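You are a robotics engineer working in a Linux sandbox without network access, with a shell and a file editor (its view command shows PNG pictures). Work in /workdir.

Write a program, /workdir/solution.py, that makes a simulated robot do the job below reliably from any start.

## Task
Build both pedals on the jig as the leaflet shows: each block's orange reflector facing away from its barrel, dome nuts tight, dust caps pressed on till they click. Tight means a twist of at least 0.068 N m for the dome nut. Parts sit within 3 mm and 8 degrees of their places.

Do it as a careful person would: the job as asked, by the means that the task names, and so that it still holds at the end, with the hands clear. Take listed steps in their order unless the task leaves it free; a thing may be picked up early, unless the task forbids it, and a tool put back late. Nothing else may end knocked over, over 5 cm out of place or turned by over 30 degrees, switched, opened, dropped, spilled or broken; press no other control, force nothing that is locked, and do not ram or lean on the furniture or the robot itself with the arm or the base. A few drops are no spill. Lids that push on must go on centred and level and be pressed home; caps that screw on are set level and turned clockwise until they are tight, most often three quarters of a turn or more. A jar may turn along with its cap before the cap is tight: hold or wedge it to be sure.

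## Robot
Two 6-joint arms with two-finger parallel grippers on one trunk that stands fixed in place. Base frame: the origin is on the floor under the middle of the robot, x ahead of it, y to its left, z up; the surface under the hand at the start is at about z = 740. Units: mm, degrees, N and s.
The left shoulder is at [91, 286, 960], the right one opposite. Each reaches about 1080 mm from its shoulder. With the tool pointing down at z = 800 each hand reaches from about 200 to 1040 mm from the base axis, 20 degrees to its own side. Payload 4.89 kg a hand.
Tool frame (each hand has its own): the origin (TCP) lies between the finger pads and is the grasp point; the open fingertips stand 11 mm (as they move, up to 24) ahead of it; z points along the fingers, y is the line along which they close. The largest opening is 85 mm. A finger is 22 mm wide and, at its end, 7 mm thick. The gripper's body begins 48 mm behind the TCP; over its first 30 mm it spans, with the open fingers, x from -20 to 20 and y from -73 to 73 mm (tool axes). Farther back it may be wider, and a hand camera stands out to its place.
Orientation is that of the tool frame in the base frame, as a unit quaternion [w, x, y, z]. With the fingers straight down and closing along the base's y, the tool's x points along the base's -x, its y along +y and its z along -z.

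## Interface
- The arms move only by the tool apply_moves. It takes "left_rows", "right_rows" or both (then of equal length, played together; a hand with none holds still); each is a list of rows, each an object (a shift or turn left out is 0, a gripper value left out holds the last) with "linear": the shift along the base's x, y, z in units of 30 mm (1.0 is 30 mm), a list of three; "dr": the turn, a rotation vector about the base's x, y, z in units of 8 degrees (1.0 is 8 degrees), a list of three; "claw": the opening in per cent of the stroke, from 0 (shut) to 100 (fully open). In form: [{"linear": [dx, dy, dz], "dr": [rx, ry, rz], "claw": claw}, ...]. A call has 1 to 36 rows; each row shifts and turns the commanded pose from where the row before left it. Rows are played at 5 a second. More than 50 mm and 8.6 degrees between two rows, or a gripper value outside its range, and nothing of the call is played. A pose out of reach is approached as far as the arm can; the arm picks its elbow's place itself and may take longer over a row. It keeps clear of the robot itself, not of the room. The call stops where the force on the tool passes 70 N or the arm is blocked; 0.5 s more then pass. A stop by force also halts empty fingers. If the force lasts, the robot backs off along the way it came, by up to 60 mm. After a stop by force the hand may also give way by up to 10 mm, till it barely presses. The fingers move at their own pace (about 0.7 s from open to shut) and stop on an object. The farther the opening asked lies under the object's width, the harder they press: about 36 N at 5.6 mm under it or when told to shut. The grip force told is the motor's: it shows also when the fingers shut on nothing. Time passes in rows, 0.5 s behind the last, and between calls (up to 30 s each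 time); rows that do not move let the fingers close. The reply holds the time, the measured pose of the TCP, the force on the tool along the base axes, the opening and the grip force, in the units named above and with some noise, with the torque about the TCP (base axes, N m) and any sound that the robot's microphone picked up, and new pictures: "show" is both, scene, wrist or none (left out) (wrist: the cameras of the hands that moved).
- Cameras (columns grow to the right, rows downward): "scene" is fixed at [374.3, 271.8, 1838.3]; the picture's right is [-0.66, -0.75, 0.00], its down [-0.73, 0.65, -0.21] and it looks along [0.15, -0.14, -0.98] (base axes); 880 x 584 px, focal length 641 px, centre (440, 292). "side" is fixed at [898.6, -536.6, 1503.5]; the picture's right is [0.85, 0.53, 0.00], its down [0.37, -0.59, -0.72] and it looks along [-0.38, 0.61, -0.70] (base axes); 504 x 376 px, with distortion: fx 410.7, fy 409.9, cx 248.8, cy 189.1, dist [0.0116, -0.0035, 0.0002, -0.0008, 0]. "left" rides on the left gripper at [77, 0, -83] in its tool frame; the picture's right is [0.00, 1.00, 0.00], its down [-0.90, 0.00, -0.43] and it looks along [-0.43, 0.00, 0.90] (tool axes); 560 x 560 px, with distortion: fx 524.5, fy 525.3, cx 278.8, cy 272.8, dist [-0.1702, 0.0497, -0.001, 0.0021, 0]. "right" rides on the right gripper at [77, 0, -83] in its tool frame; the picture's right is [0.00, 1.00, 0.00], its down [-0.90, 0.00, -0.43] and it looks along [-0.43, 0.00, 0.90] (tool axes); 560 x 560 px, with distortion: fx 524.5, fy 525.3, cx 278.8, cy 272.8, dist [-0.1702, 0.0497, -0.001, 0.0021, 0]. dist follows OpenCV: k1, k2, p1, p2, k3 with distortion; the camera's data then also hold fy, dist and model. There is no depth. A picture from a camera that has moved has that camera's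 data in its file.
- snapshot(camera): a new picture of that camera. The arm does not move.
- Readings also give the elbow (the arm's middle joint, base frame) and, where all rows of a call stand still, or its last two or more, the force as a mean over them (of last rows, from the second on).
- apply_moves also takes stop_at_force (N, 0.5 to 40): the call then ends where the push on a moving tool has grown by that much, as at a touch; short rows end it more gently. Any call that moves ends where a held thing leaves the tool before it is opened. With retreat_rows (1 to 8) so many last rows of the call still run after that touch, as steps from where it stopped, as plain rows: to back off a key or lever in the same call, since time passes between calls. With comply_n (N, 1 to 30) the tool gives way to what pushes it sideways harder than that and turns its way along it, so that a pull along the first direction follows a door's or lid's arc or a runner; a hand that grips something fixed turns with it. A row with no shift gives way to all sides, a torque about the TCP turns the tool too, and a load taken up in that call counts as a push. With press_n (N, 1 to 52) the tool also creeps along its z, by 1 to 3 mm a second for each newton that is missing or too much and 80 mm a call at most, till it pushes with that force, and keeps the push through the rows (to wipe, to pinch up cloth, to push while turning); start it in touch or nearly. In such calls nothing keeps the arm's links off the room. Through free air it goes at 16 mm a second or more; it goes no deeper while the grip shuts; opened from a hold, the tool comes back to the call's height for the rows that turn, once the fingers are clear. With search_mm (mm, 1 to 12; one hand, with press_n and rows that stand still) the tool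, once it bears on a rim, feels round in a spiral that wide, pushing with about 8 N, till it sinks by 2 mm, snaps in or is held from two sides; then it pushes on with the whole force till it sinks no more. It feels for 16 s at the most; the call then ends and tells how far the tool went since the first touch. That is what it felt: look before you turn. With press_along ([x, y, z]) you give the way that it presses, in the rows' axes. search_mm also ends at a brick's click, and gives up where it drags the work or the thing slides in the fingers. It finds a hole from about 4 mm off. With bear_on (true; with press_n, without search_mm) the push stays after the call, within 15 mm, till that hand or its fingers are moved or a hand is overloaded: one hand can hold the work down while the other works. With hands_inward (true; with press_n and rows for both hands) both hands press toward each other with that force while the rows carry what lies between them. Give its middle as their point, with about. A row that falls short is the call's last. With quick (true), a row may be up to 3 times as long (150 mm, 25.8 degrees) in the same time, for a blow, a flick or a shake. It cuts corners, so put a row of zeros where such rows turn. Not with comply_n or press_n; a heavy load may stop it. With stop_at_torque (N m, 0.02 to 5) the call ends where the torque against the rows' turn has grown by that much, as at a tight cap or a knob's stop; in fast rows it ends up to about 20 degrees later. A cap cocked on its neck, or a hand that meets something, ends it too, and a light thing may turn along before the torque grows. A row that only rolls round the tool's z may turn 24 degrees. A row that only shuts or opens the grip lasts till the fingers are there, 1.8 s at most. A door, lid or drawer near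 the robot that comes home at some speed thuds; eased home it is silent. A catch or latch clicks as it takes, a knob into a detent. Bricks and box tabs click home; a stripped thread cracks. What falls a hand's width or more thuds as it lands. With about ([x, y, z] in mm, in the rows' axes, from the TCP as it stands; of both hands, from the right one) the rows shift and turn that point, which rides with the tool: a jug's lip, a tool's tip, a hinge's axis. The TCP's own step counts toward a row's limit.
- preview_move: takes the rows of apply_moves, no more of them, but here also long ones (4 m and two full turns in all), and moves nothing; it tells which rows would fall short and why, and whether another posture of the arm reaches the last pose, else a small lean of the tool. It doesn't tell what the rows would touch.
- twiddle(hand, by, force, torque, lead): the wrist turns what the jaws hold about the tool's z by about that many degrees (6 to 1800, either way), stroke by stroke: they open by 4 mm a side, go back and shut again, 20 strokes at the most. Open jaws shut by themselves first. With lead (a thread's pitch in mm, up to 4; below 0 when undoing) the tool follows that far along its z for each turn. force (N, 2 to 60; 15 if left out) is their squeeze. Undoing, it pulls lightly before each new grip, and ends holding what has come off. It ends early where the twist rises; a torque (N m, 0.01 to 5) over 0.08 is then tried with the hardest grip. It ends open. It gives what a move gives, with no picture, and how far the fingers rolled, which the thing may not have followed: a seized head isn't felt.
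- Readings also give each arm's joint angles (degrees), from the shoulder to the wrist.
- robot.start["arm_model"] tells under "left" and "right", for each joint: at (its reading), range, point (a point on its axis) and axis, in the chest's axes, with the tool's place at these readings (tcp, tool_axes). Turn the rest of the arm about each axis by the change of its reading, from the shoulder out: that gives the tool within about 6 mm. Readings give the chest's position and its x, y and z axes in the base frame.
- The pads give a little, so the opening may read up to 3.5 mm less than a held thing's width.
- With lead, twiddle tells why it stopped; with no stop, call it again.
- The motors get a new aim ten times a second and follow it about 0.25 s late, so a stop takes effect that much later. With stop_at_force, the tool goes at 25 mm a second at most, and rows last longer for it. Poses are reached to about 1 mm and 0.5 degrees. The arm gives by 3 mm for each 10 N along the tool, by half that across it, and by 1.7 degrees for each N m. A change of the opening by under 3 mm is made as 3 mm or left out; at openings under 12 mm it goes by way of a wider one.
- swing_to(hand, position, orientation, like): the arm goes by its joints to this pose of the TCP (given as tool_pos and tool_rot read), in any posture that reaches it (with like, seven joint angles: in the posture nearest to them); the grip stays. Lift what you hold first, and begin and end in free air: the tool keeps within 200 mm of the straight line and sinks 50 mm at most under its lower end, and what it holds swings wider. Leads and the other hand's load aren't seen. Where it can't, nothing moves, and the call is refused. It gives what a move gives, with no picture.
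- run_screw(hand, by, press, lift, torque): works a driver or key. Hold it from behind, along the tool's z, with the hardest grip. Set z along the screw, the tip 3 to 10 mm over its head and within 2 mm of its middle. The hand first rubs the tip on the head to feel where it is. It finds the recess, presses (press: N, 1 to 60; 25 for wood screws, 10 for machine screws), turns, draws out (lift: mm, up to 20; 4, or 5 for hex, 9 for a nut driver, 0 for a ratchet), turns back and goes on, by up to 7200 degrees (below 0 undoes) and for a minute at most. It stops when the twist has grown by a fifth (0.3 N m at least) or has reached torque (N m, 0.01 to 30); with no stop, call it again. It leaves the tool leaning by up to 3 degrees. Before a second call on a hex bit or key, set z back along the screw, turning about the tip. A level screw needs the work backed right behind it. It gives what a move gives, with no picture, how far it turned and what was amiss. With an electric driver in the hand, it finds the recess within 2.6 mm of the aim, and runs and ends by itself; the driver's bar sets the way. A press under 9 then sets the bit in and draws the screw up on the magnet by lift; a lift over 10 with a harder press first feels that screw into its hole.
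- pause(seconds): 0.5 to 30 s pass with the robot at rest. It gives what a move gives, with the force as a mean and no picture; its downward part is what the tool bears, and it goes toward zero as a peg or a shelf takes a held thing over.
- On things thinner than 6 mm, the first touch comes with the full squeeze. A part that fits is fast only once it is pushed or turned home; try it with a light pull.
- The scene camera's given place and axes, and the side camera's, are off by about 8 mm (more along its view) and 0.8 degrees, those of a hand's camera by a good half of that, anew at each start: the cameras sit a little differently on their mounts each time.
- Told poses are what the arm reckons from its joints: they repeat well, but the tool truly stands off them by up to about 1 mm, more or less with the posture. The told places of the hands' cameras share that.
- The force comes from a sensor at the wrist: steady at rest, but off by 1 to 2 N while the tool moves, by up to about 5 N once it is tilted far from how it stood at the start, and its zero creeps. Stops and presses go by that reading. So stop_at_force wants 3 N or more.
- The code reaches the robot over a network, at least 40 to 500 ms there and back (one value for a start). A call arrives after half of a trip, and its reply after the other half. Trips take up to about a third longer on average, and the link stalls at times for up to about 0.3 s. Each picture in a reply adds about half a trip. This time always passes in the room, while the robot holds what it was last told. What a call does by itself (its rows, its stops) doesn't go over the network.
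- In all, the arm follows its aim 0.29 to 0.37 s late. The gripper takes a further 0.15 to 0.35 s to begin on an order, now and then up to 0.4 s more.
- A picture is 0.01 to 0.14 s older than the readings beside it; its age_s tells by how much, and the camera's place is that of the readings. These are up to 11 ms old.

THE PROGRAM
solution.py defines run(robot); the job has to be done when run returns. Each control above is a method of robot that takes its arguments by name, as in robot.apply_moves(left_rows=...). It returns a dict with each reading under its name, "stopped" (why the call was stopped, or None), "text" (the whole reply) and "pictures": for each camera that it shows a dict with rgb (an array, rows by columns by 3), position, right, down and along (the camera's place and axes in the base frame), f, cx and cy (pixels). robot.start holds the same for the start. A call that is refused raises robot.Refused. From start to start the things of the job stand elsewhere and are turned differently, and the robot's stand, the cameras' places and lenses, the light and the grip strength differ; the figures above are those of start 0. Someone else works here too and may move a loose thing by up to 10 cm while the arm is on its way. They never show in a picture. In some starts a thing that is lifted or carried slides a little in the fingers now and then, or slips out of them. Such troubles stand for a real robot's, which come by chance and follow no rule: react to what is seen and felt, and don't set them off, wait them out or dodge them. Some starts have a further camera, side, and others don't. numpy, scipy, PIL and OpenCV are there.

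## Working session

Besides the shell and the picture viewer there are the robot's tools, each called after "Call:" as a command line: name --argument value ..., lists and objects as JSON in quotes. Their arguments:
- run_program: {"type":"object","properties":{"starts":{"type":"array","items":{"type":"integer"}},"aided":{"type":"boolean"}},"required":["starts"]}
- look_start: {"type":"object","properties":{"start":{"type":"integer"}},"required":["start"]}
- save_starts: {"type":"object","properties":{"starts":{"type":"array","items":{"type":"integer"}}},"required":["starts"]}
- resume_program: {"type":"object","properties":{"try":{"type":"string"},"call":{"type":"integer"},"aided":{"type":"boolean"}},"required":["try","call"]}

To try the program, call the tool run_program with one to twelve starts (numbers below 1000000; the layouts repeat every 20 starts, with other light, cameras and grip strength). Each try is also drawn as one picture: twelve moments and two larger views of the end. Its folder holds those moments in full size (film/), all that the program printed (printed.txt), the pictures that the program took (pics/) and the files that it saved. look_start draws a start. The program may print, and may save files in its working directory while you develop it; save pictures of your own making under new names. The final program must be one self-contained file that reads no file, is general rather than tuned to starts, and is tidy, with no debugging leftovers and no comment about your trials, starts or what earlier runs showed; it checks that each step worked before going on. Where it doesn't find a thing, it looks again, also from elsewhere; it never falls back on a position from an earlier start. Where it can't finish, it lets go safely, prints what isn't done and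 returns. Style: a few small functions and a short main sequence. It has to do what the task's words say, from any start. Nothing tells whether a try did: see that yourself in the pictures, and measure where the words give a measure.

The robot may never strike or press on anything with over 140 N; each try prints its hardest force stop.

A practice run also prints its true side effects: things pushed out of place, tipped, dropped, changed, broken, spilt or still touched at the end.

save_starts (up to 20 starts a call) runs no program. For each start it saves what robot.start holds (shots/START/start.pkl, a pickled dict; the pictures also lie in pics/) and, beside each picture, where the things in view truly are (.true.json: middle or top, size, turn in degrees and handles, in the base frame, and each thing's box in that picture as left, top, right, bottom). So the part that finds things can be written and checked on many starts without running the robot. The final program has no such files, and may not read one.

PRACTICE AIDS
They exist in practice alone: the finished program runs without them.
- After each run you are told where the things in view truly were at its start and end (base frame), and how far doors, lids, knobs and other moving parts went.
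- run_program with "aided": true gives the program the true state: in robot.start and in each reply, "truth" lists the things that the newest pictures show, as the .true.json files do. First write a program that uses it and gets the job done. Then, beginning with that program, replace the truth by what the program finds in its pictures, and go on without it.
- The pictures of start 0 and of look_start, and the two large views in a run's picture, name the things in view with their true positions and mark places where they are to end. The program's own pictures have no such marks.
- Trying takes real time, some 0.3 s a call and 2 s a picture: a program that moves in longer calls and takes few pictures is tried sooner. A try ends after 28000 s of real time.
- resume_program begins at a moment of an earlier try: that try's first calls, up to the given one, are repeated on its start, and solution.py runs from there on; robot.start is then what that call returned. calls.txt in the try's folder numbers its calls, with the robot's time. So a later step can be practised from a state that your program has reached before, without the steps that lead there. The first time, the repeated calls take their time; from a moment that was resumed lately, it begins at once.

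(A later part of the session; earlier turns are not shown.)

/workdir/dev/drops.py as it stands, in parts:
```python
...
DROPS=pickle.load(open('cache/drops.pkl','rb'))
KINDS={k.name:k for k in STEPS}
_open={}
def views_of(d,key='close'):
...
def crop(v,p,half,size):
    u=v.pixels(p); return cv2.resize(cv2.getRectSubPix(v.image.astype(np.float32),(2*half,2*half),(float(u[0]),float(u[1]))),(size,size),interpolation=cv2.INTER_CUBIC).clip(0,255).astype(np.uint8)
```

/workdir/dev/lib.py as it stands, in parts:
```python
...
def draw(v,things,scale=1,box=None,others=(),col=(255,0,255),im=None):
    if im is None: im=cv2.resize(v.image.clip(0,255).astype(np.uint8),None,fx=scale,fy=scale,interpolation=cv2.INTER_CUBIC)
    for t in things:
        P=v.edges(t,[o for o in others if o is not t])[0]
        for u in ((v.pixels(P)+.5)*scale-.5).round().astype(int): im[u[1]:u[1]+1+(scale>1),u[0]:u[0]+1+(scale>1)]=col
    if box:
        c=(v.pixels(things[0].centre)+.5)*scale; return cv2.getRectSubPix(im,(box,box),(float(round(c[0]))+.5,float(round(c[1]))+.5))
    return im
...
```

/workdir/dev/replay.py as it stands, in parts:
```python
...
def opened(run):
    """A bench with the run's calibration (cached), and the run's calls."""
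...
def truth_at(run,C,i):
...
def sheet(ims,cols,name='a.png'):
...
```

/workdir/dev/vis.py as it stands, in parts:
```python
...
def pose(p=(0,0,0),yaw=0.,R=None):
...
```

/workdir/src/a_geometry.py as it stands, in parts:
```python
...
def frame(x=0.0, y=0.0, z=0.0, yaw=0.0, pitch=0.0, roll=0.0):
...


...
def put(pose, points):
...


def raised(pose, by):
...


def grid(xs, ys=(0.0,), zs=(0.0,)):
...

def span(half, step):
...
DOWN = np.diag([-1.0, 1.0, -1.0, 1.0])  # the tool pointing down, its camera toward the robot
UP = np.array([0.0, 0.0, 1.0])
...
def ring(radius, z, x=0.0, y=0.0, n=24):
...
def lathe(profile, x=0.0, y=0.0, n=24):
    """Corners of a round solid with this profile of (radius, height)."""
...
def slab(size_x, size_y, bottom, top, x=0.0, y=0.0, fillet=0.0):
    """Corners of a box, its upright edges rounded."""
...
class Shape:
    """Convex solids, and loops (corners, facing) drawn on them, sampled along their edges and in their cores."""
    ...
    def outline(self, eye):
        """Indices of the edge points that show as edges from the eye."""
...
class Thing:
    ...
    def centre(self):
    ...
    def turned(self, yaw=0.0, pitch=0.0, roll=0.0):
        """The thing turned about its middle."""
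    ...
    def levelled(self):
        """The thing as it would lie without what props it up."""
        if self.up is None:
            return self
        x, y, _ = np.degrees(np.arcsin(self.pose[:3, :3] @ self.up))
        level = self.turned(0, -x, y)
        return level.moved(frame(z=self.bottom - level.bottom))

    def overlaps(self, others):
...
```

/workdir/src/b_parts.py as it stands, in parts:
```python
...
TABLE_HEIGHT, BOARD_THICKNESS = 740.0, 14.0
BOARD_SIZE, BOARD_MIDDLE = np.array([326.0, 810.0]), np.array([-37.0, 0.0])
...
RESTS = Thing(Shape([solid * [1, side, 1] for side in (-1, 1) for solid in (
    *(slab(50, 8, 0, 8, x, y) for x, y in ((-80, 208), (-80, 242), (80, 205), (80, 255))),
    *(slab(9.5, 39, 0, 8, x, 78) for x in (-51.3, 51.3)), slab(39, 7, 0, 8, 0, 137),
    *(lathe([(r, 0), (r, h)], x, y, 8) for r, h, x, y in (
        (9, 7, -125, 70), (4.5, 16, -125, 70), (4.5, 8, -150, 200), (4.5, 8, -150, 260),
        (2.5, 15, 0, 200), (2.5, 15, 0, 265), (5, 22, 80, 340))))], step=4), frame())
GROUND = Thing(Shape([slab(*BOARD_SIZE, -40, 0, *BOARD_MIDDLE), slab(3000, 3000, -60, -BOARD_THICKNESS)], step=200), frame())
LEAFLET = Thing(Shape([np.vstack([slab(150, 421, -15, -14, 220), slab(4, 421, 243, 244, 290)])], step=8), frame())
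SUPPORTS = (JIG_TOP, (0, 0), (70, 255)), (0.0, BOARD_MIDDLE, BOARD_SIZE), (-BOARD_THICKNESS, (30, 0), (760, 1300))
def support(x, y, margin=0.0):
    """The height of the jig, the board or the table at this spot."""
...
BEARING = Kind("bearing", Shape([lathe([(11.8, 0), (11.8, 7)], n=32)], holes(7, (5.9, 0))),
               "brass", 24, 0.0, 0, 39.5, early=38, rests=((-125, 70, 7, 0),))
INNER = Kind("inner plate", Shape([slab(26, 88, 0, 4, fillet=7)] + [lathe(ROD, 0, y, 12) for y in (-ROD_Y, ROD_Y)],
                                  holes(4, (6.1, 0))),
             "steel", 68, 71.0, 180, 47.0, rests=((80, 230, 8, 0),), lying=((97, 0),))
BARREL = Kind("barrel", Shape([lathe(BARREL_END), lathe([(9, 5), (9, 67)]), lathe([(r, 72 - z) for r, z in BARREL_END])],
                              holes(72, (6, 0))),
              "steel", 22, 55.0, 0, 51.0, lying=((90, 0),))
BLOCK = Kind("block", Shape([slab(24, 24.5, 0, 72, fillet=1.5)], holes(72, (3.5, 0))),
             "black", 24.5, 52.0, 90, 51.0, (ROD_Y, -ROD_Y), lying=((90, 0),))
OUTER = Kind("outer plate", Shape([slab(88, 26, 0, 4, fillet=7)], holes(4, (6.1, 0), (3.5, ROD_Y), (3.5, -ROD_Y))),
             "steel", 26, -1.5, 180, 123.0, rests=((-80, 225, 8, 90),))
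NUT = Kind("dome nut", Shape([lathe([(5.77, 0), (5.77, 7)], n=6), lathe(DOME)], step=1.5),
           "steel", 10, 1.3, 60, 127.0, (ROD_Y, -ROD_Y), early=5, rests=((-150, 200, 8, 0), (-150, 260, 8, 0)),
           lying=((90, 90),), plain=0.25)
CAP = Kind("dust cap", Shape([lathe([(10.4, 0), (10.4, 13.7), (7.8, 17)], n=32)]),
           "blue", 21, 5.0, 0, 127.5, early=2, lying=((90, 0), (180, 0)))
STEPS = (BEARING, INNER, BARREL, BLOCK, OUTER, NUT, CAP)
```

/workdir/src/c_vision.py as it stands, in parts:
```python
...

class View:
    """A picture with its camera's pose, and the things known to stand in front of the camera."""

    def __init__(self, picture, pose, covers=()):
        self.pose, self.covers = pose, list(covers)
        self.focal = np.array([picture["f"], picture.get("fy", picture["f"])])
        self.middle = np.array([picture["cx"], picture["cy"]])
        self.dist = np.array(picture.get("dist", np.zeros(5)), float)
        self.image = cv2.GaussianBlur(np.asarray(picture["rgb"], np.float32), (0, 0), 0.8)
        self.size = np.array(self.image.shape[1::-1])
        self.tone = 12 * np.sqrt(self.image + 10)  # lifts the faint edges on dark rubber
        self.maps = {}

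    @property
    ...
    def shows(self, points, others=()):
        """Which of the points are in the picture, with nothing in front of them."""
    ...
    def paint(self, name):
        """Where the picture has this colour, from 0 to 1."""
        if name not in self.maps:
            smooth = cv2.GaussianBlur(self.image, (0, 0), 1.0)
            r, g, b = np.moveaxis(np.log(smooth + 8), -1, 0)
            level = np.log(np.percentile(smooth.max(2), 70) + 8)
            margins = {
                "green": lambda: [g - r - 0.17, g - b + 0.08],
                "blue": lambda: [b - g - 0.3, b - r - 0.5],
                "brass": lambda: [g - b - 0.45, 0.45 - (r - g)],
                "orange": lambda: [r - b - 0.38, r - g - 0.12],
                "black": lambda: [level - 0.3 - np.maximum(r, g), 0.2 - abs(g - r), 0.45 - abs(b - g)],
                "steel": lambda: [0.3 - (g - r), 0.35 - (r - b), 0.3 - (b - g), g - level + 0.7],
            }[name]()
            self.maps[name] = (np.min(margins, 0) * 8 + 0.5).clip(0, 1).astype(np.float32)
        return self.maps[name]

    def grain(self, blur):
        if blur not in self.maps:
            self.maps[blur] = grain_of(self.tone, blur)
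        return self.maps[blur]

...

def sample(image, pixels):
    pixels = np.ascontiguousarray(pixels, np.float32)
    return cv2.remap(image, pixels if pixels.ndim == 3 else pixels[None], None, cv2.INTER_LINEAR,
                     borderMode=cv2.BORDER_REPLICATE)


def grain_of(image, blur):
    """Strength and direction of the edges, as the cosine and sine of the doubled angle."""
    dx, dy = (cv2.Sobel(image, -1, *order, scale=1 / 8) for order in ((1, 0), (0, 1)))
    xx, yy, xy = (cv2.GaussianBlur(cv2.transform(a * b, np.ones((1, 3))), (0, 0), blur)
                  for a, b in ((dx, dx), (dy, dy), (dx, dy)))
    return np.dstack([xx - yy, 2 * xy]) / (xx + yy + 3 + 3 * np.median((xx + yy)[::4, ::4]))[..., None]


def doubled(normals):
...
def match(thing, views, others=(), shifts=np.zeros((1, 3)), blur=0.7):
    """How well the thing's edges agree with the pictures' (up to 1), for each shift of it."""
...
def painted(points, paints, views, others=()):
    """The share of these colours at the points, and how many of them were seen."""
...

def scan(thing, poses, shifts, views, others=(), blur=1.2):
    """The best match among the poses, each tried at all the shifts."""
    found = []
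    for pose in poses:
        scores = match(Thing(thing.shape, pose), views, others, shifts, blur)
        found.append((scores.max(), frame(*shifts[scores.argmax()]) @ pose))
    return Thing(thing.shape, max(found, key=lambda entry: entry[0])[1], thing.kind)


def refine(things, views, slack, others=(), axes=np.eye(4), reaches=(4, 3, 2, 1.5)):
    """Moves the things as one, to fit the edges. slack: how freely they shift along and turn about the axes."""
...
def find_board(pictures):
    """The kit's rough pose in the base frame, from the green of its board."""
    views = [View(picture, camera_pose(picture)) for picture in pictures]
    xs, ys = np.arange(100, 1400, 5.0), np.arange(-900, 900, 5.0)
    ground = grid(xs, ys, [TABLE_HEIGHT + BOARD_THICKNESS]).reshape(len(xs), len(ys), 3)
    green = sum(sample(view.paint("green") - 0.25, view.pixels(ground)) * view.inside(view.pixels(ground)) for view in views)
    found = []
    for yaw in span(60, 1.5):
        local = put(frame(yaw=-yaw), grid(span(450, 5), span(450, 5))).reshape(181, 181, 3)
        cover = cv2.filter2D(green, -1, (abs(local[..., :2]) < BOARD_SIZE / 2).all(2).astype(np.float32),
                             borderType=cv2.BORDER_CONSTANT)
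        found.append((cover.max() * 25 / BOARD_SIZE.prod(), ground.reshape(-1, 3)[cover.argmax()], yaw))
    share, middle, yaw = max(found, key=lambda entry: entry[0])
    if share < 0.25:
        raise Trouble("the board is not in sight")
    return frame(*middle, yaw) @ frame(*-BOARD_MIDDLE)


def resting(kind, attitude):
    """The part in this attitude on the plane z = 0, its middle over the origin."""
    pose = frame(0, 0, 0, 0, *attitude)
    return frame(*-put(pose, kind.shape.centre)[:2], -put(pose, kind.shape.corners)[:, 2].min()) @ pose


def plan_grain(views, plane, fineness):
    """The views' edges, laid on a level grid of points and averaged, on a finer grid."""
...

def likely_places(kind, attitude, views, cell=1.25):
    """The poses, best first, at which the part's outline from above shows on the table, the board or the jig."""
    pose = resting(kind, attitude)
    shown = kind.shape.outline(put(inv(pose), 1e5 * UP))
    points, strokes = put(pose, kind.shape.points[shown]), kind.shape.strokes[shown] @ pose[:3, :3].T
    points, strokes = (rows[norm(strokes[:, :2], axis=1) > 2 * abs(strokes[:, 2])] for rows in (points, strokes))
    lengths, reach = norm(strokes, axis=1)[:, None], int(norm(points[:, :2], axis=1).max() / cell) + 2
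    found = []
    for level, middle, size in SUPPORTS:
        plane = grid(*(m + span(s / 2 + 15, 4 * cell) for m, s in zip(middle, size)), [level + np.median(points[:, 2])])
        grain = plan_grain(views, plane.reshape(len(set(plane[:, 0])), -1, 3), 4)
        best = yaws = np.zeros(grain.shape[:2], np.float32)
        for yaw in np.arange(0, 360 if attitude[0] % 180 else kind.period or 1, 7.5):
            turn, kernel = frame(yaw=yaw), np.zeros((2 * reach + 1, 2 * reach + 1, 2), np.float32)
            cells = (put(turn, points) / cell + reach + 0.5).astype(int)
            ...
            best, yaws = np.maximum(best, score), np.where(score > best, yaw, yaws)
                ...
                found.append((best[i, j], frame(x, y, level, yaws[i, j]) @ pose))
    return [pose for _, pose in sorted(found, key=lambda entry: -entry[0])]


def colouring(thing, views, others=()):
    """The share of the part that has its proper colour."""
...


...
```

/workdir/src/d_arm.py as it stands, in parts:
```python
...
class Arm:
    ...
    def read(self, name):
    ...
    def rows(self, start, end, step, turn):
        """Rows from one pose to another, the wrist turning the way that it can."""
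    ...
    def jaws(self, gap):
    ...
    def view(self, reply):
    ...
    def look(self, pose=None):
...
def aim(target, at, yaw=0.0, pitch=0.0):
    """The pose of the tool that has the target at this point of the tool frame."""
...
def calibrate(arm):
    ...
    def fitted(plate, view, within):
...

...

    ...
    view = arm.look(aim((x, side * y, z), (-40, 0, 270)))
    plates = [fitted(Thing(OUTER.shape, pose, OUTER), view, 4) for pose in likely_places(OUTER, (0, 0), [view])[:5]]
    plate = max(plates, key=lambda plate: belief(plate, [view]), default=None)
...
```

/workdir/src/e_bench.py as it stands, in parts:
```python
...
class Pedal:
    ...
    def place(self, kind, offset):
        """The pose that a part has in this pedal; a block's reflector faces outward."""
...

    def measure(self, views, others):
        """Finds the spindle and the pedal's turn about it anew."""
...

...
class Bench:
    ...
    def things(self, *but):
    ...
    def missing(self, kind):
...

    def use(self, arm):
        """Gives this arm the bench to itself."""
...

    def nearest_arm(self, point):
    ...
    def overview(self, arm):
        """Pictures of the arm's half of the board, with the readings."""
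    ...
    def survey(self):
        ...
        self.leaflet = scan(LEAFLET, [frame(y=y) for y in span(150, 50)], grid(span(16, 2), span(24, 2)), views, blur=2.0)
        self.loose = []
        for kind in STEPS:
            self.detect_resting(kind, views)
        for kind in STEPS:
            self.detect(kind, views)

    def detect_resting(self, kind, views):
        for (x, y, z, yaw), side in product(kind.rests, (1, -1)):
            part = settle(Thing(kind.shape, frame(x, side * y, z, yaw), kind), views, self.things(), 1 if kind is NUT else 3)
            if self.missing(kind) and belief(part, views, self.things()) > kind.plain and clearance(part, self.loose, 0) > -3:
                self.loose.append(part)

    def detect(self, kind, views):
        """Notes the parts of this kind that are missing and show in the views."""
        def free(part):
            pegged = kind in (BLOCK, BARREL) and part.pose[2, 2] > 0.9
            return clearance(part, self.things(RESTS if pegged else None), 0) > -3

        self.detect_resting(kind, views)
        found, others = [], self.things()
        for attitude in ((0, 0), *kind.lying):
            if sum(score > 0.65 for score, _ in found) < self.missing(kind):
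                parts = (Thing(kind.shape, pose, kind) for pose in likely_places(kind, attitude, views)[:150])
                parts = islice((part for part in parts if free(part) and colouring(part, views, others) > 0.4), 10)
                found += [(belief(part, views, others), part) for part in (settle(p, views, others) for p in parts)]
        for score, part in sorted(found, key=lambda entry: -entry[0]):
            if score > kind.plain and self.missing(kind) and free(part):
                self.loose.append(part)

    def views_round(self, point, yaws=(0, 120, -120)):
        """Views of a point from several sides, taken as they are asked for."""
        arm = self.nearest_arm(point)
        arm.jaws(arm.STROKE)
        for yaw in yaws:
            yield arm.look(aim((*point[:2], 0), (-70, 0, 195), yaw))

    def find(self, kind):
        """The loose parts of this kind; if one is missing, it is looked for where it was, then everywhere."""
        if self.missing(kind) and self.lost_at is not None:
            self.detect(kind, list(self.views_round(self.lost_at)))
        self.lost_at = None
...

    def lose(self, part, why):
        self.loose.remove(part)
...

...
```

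```bash
cd /workdir && python - <<'EOF'
p='src/a_geometry.py'; s=open(p).read()
s=s.replace('''        x, y, _ = np.degrees(np.arcsin(self.pose[:3, :3] @ self.up))
        level = self.turned(0, -x, y)
''','''        x, y, z = self.pose[:3, :3] @ self.up
        level = self.turned(0, *np.degrees([-np.arcsin(x), np.arctan2(y, z)]))
''')
open(p,'w').write(s)

p='src/b_parts.py'; s=open(p).read()
s=s.replace('''GROUND = Thing(Shape([slab(*BOARD_SIZE, -40, 0, *BOARD_MIDDLE), slab(3000, 3000, -60, -BOARD_THICKNESS)], step=200), frame())
''','''ROOM = Thing(Shape([slab(*BOARD_SIZE, -40, 0, *BOARD_MIDDLE), slab(3000, 3000, -60, -BOARD_THICKNESS),
                    slab(40, 3000, -60, 900, 380)], step=200), frame())  # the board, the table and the wall
''')
s=s.replace("lying=((90, 90),), plain=0.25)","lying=((0, 90),), plain=0.25)")
s=s.replace('''Shape([lathe([(10.4, 0), (10.4, 13.7), (7.8, 17)], n=32)]),''','''Shape([lathe([(10.4, 0), (10.4, 13.7), (7.8, 17)], n=32)], [(ring(6, 0), -UP)]),''')
open(p,'w').write(s)

p='src/c_vision.py'; s=open(p).read()
s=s.replace('''        self.image = cv2.GaussianBlur(np.asarray(picture["rgb"], np.float32), (0, 0), 0.8)
        self.size = np.array(self.image.shape[1::-1])
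        self.tone = 12 * np.sqrt(self.image + 10)  # lifts the faint edges on dark rubber
        self.maps = {}
''','''        self.rgb, self.maps = picture["rgb"], {}
        self.size = np.array(self.rgb.shape[1::-1])
        self.tone = packed(12 * np.sqrt(blurred(self.rgb, 0.8) + 10))  # lifts the faint edges on dark rubber
''')
s=s.replace("smooth = cv2.GaussianBlur(self.image, (0, 0), 1.0)","smooth = blurred(self.rgb, 1.3)")
s=s.replace("self.maps[name] = (np.min(margins, 0) * 8 + 0.5).clip(0, 1).astype(np.float32)","self.maps[name] = packed((np.min(margins, 0) * 8 + 0.5).clip(0, 1))")
s=s.replace("self.maps[blur] = grain_of(self.tone, blur)","self.maps[blur] = packed(grain_of(self.tone / PACKING, blur))")
s=s.replace('''class View:
''','''PACKING = np.float32(128)


def packed(image):
    """The image in fixed point, to save memory; sample() reads it."""
    return (image * PACKING).round().astype(np.int16)


def sample(image, pixels):
    pixels = np.ascontiguousarray(pixels, np.float32)
    return cv2.remap(image, pixels if pixels.ndim == 3 else pixels[None], None, cv2.INTER_LINEAR,
                     borderMode=cv2.BORDER_REPLICATE) / PACKING


def blurred(image, by):
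    return cv2.GaussianBlur(np.asarray(image, np.float32), (0, 0), by)


class View:
''')
i=s.rindex('def sample(image, pixels)'); j=s.index('def grain_of')
s=s[:i]+s[j:]
s=s.replace('''    xx, yy, xy = (cv2.GaussianBlur(cv2.transform(a * b, np.ones((1, 3))), (0, 0), blur)
                  for a, b in ((dx, dx), (dy, dy), (dx, dy)))
''','''    xx, yy, xy = (blurred(cv2.transform(a * b, np.ones((1, 3))), blur) for a, b in ((dx, dx), (dy, dy), (dx, dy)))
''')
s=s.replace("360 if attitude[0] % 180 else kind.period or 1","360 if abs(pose[2, 2]) < 0.7 else kind.period or 1")
open(p,'w').write(s)
EOF
sed -i 's/v\.image\.clip(0,255)\.astype(np\.uint8)/v.rgb/; s/v\.image\.astype(np\.float32)/v.rgb.astype(np.float32)/' dev/lib.py dev/drops.py
cd dev && cat > t24.py <<'EOF'
from drops import *
IMS=[]
for d in [d for d in DROPS if d['name']=='dome nut' and 'centre' in d][::3][:10]:
    b,V=views_of(d); v=V[0]
    IMS.append(crop(v,d['centre'],22,130))
    c=[]
    for p in (d['centre'],):
        u=v.pixels(p).round().astype(int); patch=np.log(blurred(v.rgb,1.3)[u[1]-4:u[1]+5,u[0]-4:u[0]+5]+8).reshape(-1,3); r,g,bb=patch.T
        level=np.log(np.percentile(v.rgb.max(2),70)+8)
        print(d['run'][-2:],d['tilt'],d['centre'],'g-r',np.percentile(g-r,[10,50,90]),'r-b',np.percentile(r-bb,[10,50,90]),'g-l',np.percentile(g-level,[10,50,90]))
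    n=0
    for v in V+views_of(d,'first')[1]:
        for y in (200,260,-200,-260):
            p=np.array([-150,y,8.])
            if n<2 and v.shows(p[None])[0]: IMS.append(crop(v,p,22,130)); n+=1
    IMS+=[np.zeros_like(IMS[0])]*(2-n)
sheet(IMS,9)
EOF
python t24.py
```

```text
40 90.0 [-122.  214.    6.] g-r [-0.01  0.    0.03] r-b [-0.01  0.02  0.04] g-l [-0.06  0.11  0.21]
41 90.0 [-121. -204.    5.] g-r [-0.01  0.01  0.03] r-b [-0.    0.02  0.06] g-l [-0.07  0.05  0.25]
42 0.0 [-142. -192.    6.] g-r [0.02 0.06 0.25] r-b [-0.18 -0.04 -0.01] g-l [-0.44 -0.11  0.25]
43 0.0 [-108.  174.    7.] g-r [-0.04 -0.01  0.1 ] r-b [-0.04  0.05  0.13] g-l [-0.18  0.1   0.33]
45 90.0 [-122.  270.    4.] g-r [0.02 0.03 0.08] r-b [-0.18 -0.15 -0.11] g-l [-0.17  0.01  0.2 ]
47 0.0 [ -90. -166.    6.] g-r [0.02 0.04 0.17] r-b [-0.13 -0.04 -0.  ] g-l [-0.2   0.03  0.28]
48 0.0 [-149. -200.   15.] g-r [0.02 0.03 0.08] r-b [-0.06 -0.03  0.01] g-l [-0.15  0.04  0.25]
49 90.0 [-123.  196.    5.] g-r [-0.    0.01  0.07] r-b [-0.02  0.01  0.06] g-l [-0.11  0.06  0.32]
51 0.0 [ -95. -146.    6.] g-r [0.02 0.04 0.22] r-b [-0.16 -0.03 -0.01] g-l [-0.3  -0.07  0.22]
```

View /workdir/dev/a.png

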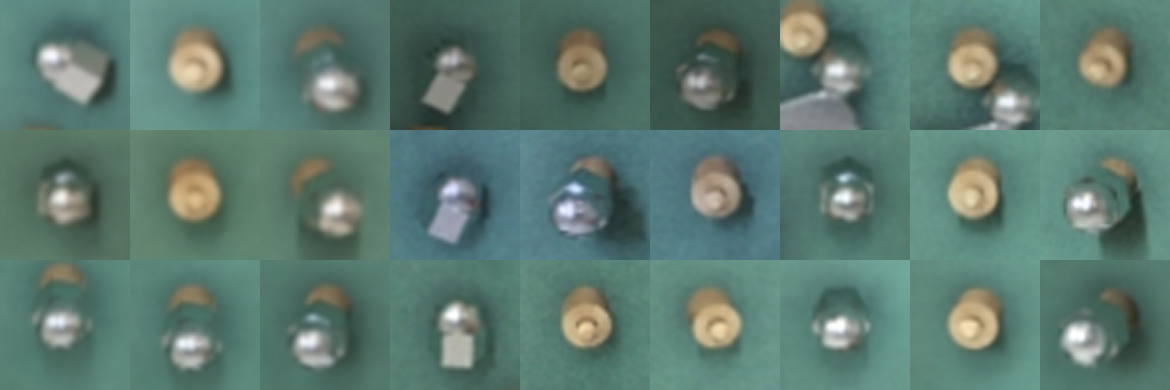

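```bash
cd /workdir && python - <<'EOF'
p='src/c_vision.py'; s=open(p).read()
s=s.replace('''        scores = match(Thing(thing.shape, pose), views, others, shifts, blur)
        found.append((scores.max(), frame(*shifts[scores.argmax()]) @ pose))
    return Thing(thing.shape, max(found, key=lambda entry: entry[0])[1], thing.kind)
''','''        scores = match(Thing(thing.shape, pose), views, others, shifts, blur)
        found.append((scores.max(), frame(*shifts[scores.argmax()]) @ pose))
    return replace(thing, pose=ranked(found)[0][1])
''')
s=s.replace('''def scan(thing,''','''def ranked(entries):
    """Entries that begin with a score, the best first."""
    return sorted(entries, key=lambda entry: -entry[0])


def scan(thing,''')
s=s.replace("share, middle, yaw = max(found, key=lambda entry: entry[0])","share, middle, yaw = ranked(found)[0]")
s=s.replace("return [pose for _, pose in sorted(found, key=lambda entry: -entry[0])]","return [pose for _, pose in ranked(found)]")
i=s.index('def colouring')
s=s[:i]+'''def colouring(part, views, others=()):
    """The share of the part that has its proper colour."""
    paints = (part.kind.paint, "orange") if part.kind is BLOCK else (part.kind.paint,)
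    return painted(put(part.pose, part.shape.core), paints, views, others)[0]


def belief(part, views, others=()):
    return match(part, views, others)[0] * min(1.0, colouring(part, views, others) / 0.6)


def settle(part, views, others, within=3.0):
    """The part at the pose nearby that fits the views best."""
    turns = span(within * 2, 6) if part.kind.period or abs(part.pose[2, 2]) < 0.7 else [0]
    part = scan(part, [part.turned(turn).pose for turn in turns], grid(span(within, 1), span(within, 1)), views, others)
    return refine([part], views, (3, 3, 0.5, 0.5, 0.5, 5), others)[0]


def propped(part, views, others):
    """The level part at the tilt that fits the views best, as when it lies partly on something else."""
    poses = [part.turned(0, pitch, roll).pose for pitch, roll in product(span(24, 8), repeat=2)]
    tilted = scan(part, poses, grid(span(6, 2), span(6, 2), (0, 3, 6, 9, 13)), views, others, blur=2.0)
    tilted = scan(tilted, [tilted.turned(turn).pose for turn in span(12, 4)], grid(*[span(2, 1)] * 3), views, others)
    return replace(refine([tilted], views, (3, 3, 3, 5, 5, 5), others)[0], up=part.pose[2, :3])
'''
open(p,'w').write(s)

p='src/e_bench.py'; s=open(p).read()
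i=s.index('        self.loose = []\n        for kind in STEPS:'); j=s.index('    def lose(self')
s=s[:i]+'''        self.loose = []
        for kind in STEPS:
            for part in self.homes(kind, kind.rests):
                seen = settle(part, views, self.things(), 1 if kind is NUT else 3)
                if belief(seen, views, self.things()) > kind.plain and not seen.overlaps(self.loose):
                    self.loose.append(part if kind is NUT else seen)
        for kind in STEPS:
            if self.missing(kind):
                self.search(kind, views)

    def guesses(self, kind, views):
        """How a part of this kind may lie, by what the views show: (belief, part), the best first."""
        def plausible(part):
            return not part.overlaps(others) and colouring(part, views, others) > 0.4

        others = self.things()
        homes = [frame(x, side * y, z, yaw) for (x, y, z, yaw), side in product(kind.rests, (1, -1))]
        homes += [raised(pedal.place(kind, offset), height)
                  for pedal, offset, height in product(self.pedals, kind.offsets, {0, kind.early})
                  if pedal.ready_for(kind)]
        parts = []
        for poses in (homes, *(likely_places(kind, attitude, views)[:150] for attitude in ((0, 0), *kind.lying))):
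            parts += islice(filter(plausible, (Thing(kind.shape, pose, kind) for pose in poses)), 8)
        parts = [settle(part, views, others) for part in parts]
        return ranked((belief(part, views, others), part) for part in parts if not part.overlaps(self.loose))

    def examine(self, kind, point):
        """The best guess at a part near this point, from close views of it; it may lie askew."""
        views, others = list(self.views_round(point)), self.things()
        level = [(score, part) for score, part in self.guesses(kind, views) if norm((part.centre - point)[:2]) < 50]
        tilted = [propped(part, views, others) for _, part in level[:4]]
        tilted = [(belief(part, views, others) - 0.1, part) for part in tilted if not part.overlaps(self.loose)]
        return ranked([*level, *tilted, (0.0, None)])[0]

    def search(self, kind, views):
        """Notes the missing parts of this kind that show in the views; doubtful ones are examined first."""
        doubted = []
        for score, part in self.guesses(kind, views):
            if self.missing(kind) and score > 0.12 and len(doubted) < 4 and not part.overlaps(self.loose + doubted):
                if score < 0.7:
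                    doubted.append(part)
                    score, part = self.examine(kind, part.centre)
                if score > kind.plain:
                    self.loose.append(part)

    def views_round(self, point, yaws=(0, 120, -120)):
        """Views of a point from several sides, taken as they are asked for."""
        arm = self.nearest_arm(point)
        arm.jaws(arm.STROKE)
        for yaw in yaws:
            yield arm.look(aim((*point[:2], 0), (-70, 0, 195), yaw))

    def find(self, kind):
        """The loose parts of this kind; if one is missing, it is looked for where it was, then everywhere."""
        if self.missing(kind) and self.lost_at is not None:
            self.search(kind, list(self.views_round(self.lost_at)))
        self.lost_at = None
        for arm in self.arms:
            if self.missing(kind):
                self.use(arm).jaws(arm.STROKE)
                views = [arm.view(reply) for reply in self.overview(arm)]
                views += [arm.look(frame(x, arm.side * y, 260) @ DOWN) for x, y in ((-60, 600), (-260, 380), (-260, 120))]
                self.search(kind, views)
        return [part for part in self.loose if part.kind is kind]

'''+s[j:]
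s=s.replace('''            for part in self.homes(kind, kind.rests):
''','''            for part in on_rests(kind):
''').replace('''        homes = [frame(x, side * y, z, yaw) for (x, y, z, yaw), side in product(kind.rests, (1, -1))]
        homes += [raised(pedal.place(kind, offset), height)
                  for pedal, offset, height in product(self.pedals, kind.offsets, {0, kind.early})
                  if pedal.ready_for(kind)]
''','''        homes = [part.pose for part in on_rests(kind)]
        homes += [raised(pedal.place(kind, offset), height)
                  for pedal, offset in self.vacancies(kind) if pedal.ready_for(kind) for height in {0, kind.early}]
''')
s=s.replace('''    def measure(self, views, others):''','''    def has(self, kind, offset):
        return any(part.kind is kind and norm((part.pose - self.place(kind, offset))[:2, 3]) < 10 for part in self.parts)

    def ready_for(self, kind):
        return all(self.has(earlier, offset) for earlier in STEPS[:STEPS.index(kind)] for offset in earlier.offsets)

    def measure(self, views, others):''')
s=s.replace('''    def use(self, arm):''','''    def vacancies(self, kind):
        return [(pedal, offset) for pedal, offset in product(self.pedals, kind.offsets) if not pedal.has(kind, offset)]

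    def use(self, arm):''')
open(p,'w').write(s)
p='src/b_parts.py'; s=open(p).read()
s=s.rstrip()+'''


def on_rests(kind):
    """Parts of this kind, one on each of its rests."""
    return [Thing(kind.shape, frame(x, side * y, z, yaw), kind) for (x, y, z, yaw), side in product(kind.rests, (1, -1))]
'''
open(p,'w').write(s)
EOF
cd dev && cat > t25.py <<'EOF'
"""examine() on the deliberate drops"""
from drops import *
names=sys.argv[1].split(','); IMS=[]; good=0; n=0
for d in DROPS:
    if 'centre' not in d or not any(k in d['name'] for k in names) or d['centre'][2]<-40: continue
    b,V=views_of(d); C=opened.__globals__['calls'] and __import__('drops')._open[d['run']][1]; kind=KINDS[d['name']]
    T=[t for i in d['close'] for t in truth_at(d['run'],C,i)]; b.loose=[]
    for t in T:
        if t.upright and norm(t.centre-d['centre'])>6 and not t.overlaps(b.loose): b.loose.append(t)
    b.views_round=lambda p:V; t0=time.time()
    score,part=b.examine(kind,d['centre']); n+=1
    if part is None: print(d['run'][-2:],d['name'],'NONE',d['centre'],d['tilt']); IMS.append(crop(V[0],d['centre'],60,160)); continue
    tilt=np.degrees(np.arccos(part.pose[2,2])); e=part.centre-d['centre']
    dt=min(abs(tilt-d['tilt']),abs(180-tilt-d['tilt']) if kind not in (CAP,NUT,INNER) else 99)
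    ok=norm(e)<3 and dt<7 and score>kind.plain; good+=ok
    if not ok or '-v' in sys.argv:
        print(d['run'][-2:],d['name'],'ok' if ok else 'BAD',f'{score:.2f}','askew' if part.up is not None else '',f"tilt {tilt:.0f}/{d['tilt']:.0f}",e.round(1),d['centre'],f'{time.time()-t0:.0f}s')
        IMS.append(draw(V[0],[part],1 if kind in (INNER,BLOCK,BARREL,OUTER) else 3,160))
print(good,'of',n)
if IMS: sheet(IMS,7,sys.argv[2])
EOF
(python t25.py nut,cap,bearing a.png > /tmp/o1 2>&1 &  python t25.py plate,barrel,block b.png > /tmp/o2 2>&1; wait; cat /tmp/o1 /tmp/o2)
```

```text
40 dust cap BAD 0.54 askew tilt 23/90 [-0.7  1.4  1.3] [ -30. -187.    9.] 9s
40 dome nut BAD 0.32  tilt 90/90 [-1.4 -5.6 -1. ] [-222.  178.   -8.] 10s
42 dome nut BAD 0.31 askew tilt 56/0 [ 31.1 -35.7   5. ] [-142. -192.    6.] 7s
45 dome nut BAD 0.20  tilt 0/121 [-1.  -0.2  0.3] [ -50. -116.    6.] 7s
48 dome nut BAD 0.25  tilt 0/0 [-0.2 -0.3 -0.7] [-149. -200.   15.] 6s
50 dust cap NONE [141. 446. -31.] 106.0
42 of 48
40 barrel BAD 0.11 askew tilt 26/64 [-15.   -9.9  13.4] [139. 108.  26.] 9s
40 inner plate BAD 0.21 askew tilt 16/10 [  4.2 -20.4  -4.7] [ 69. 193.  52.] 17s
40 outer plate BAD 0.36  tilt 0/7 [-1.2 27.6 -3.5] [ -55. -184.    6.] 8s
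41 inner plate NONE [  94. -176.   10.] 94.0
42 outer plate BAD 0.28  tilt 0/163 [-9.4 28.2 -6.9] [-110. -229.    9.] 7s
43 inner plate BAD 0.05 askew tilt 18/94 [35.1  4.9  8.4] [ 45. 217.  40.] 9s
43 outer plate BAD 0.12 askew tilt 14/90 [-10.6  -2.8   3.4] [-75. 225.  22.] 4s
45 inner plate BAD 0.17  tilt 0/105 [-9.4 19.7 36.4] [127. 210.   7.] 9s
45 outer plate BAD 0.29 askew tilt 10/9 [-13.2 -25.2  -3.9] [-65. 198.   8.] 5s
47 outer plate NONE [-52. 201.   6.] 154.0
49 barrel NONE [  14. -333.   36.] 0.0
50 block BAD 0.09  tilt 0/67 [15.4 24.1 10.1] [  16. -164.   26.] 8s
51 inner plate BAD 0.14  tilt 0/98 [ 0.8 42.9 21.6] [-24. 166.  22.] 12s
30 of 43
```

View /workdir/dev/b.png

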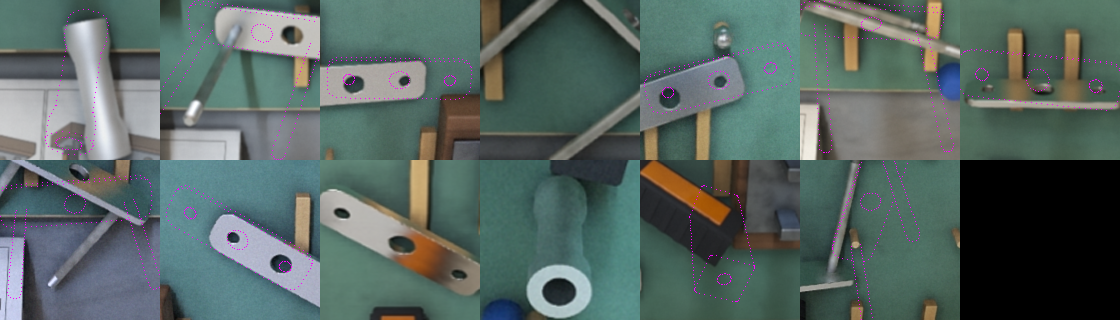

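View /workdir/dev/a.png

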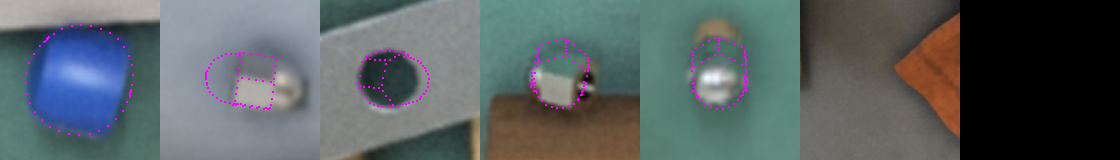

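```bash
cd /workdir && wc -l src/*.py
```

```text
  210 src/a_geometry.py
   82 src/b_parts.py
  274 src/c_vision.py
  170 src/d_arm.py
  178 src/e_bench.py
  282 src/f_hands.py
 1196 total
```

```bash
cd /workdir && python - <<'EOF'
p='src/c_vision.py'; s=open(p).read()
i=s.index('def likely_places'); j=s.index('def colouring')
s=s[:i]+'''def likely_places(kind, pose, views, around=(0, 0), within=700.0, cell=1.25):
    """The part, shifted and turned from this pose over the table, the board or the jig to where its outline shows."""
    shown = kind.shape.outline(put(inv(pose), 1e5 * UP))
    points, strokes = put(pose, kind.shape.points[shown]), kind.shape.strokes[shown] @ pose[:3, :3].T
    points, strokes = (rows[norm(strokes[:, :2], axis=1) > 2 * abs(strokes[:, 2])] for rows in (points, strokes))
    lengths, reach = norm(strokes, axis=1)[:, None], int(norm(points[:, :2], axis=1).max() / cell) + 2
    found = []
    for level, middle, size in SUPPORTS:
        xs, ys = (np.arange(max(m - s / 2 - 15, a - within), min(m + s / 2 + 15, a + within), 4 * cell)
                  for m, s, a in zip(middle, size, around))
        if min(len(xs), len(ys)) < 3:
            continue
        grain = plan_grain(views, grid(xs, ys, [level + np.median(points[:, 2])]).reshape(len(xs), -1, 3), 4)
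        best = yaws = np.zeros(grain.shape[:2], np.float32)
        for yaw in np.arange(0, 360 if abs(pose[2, 2]) < 0.7 else kind.period or 1, 7.5):
            turn, kernel = frame(yaw=yaw), np.zeros((2 * reach + 1, 2 * reach + 1, 2), np.float32)
            cells = (put(turn, points) / cell + reach + 0.5).astype(int)
            np.add.at(kernel, (cells[:, 0], cells[:, 1]), doubled(put(turn, strokes) * [1, -1, 0] / lengths) * lengths)
            score = sum(cv2.filter2D(grain[..., k], -1, kernel[..., k]) for k in (0, 1)) / lengths.sum()
            best, yaws = np.maximum(best, score), np.where(score > best, yaw, yaws)
        for i, j in np.argwhere((best == cv2.dilate(best, np.ones((15, 15), np.uint8))) & (best > 0.1)):
            x, y = xs[0] + cell * (i - 1.5), ys[0] + cell * (j - 1.5)
            if level in (support(x, y, 0), support(x, y, 5)):
                found.append((best[i, j], Thing(kind.shape, frame(x, y, level, yaws[i, j]) @ pose, kind)))
    return [part for _, part in ranked(found)[:150]]


'''+s[j:]
i=s.index('def propped')
s=s[:i]+'''def propped(part, views, others):
    """The level part at the tilt that fits the views best, as when it lies partly on something else."""
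    part = replace(part, up=part.pose[2, :3])
    for blur, turn, shift in ((4, 10, 4), (4, 10, 4), (3, 6, 3), (2, 4, 2), (1.2, 2, 1)):
        poses = [part.turned(*turns).pose for turns in product((-turn, 0, turn), repeat=3)]
        part = scan(part, poses, grid(*[span(2 * shift, shift)] * 3), views, others, blur)
    return refine([part], views, (3, 3, 3, 5, 5, 5), others)[0]
'''
s=s.replace('''def resting(kind, attitude):
    """The part in this attitude on the plane z = 0, its middle over the origin."""
    pose = frame(0, 0, 0, 0, *attitude)
    return frame(*-put(pose, kind.shape.centre)[:2], -put(pose, kind.shape.corners)[:, 2].min()) @ pose
''','''def resting(kind):
    """The part's pose in each of its stable attitudes, on the plane z = 0 with its middle over the origin."""
    parts = [Thing(kind.shape, frame(0, 0, 0, 0, *attitude)) for attitude in ((0, 0), *kind.lying)]
    return [frame(*-part.centre[:2], -part.bottom) @ part.pose for part in parts]
''')
open(p,'w').write(s)

p='src/d_arm.py'; s=open(p).read()
s=s.replace("plates = [fitted(Thing(OUTER.shape, pose, OUTER), view, 4) for pose in likely_places(OUTER, (0, 0), [view])[:5]]","plates = [fitted(plate, view, 4) for plate in likely_places(OUTER, frame(), [view])[:5]]")
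open(p,'w').write(s)

p='src/e_bench.py'; s=open(p).read()
i=s.index('    def guesses('); j=s.index('    def search(')
s=s[:i]+'''    def guesses(self, kind, views, heights=(0,), **region):
        """How a part of this kind may lie, by what the views show: (belief, part), the best first."""
        def plausible(part):
            return not part.overlaps(solid) and colouring(part, views, others) > 0.3

        others, solid = self.things(), self.things(RESTS if len(heights) > 1 and kind is not NUT else None)
        lists = [on_rests(kind) + [Thing(kind.shape, raised(pedal.place(kind, offset), height), kind)
                                   for pedal, offset in self.vacancies(kind) if pedal.ready_for(kind)
                                   for height in {0, kind.early}]]
        lists += [likely_places(kind, raised(pose, height), views, **region) for pose in resting(kind) for height in heights]
        parts = [settle(part, views, others) for parts in lists for part in islice(filter(plausible, parts), 8 // len(heights))]
        return ranked((belief(part, views, others), part) for part in parts if not part.overlaps(self.loose))

    def examine(self, kind, point):
        """The best guess at a part near this point, from close views of it; it may lie askew."""
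        views, others = list(self.views_round(point)), self.things()
        found = self.guesses(kind, views, around=point[:2], within=100)
        if kind in (INNER, BARREL, BLOCK, OUTER, BEARING):
            tilted = (propped(part, views, others) for _, part in self.guesses(kind, views, (0, 8, 16, 24), around=point[:2], within=100))
            found += [(belief(part, views, others) - 0.1, part) for part in tilted if not part.overlaps(self.loose)]
        return ranked([*(entry for entry in found if norm((entry[1].centre - point)[:2]) < 50), (0.0, None)])[0]

'''+s[j:]
open(p,'w').write(s)
EOF
cd dev && sed -i 's/score,part=b.examine(kind,d\[.centre.\]); n+=1/score,part=b.examine(kind,d["centre"]+[7,-9,0]); n+=1/' t25.py && (python t25.py inner,barrel a.png > /tmp/o1 2>&1 &  python t25.py outer,block b.png > /tmp/o2 2>&1; wait; cat /tmp/o1 /tmp/o2)
```

```text
Still running in the background as job /tmp/bash_jobs.1000/5cd713f9631f (pid 16562).
```

```bash
cat /tmp/o1 /tmp/o2; cd /workdir/dev; python -c "
import cv2,numpy as np
a,b=cv2.imread('a.png'),cv2.imread('b.png'); cv2.imwrite('a.png',np.vstack([a,b]))"; grep -h seated ../runs/01[01]*/log.txt | awk '{k=$2; for(i=3;i<=NF;i++) if($i=="left"||$i=="right"){v=$(i+2)}; if(!(k in m)||v<m[k])m[k]=v; s[k]+=v; n[k]++} END{for(k in m)print k,m[k],s[k]/n[k],n[k]}'
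```

```text
40 barrel BAD 0.12  tilt 0/64 [  1.2 -38.8  -4. ] [139. 108.  26.] 31s
43 inner plate BAD 0.32 askew tilt 93/94 [ 42.8   9.7 -47.2] [ 45. 217.  40.] 37s
49 barrel BAD 0.44  tilt 0/0 [-0.4  0.4  0.1] [  14. -333.   36.] 23s
51 inner plate BAD 0.18 askew tilt 97/98 [-14.1 -52.6  29.3] [-24. 166.  22.] 41s
18 of 22
43 outer plate BAD 0.35 askew tilt 19/90 [14.2 -2.7  4.9] [-75. 225.  22.] 20s
20 of 21
inner 0.69 0.765455 22
barrel 0.54 0.693182 22
block 0.32 0.569722 36
bearing 0.79 0.831739 23
outer 0.75 0.84875 16
```

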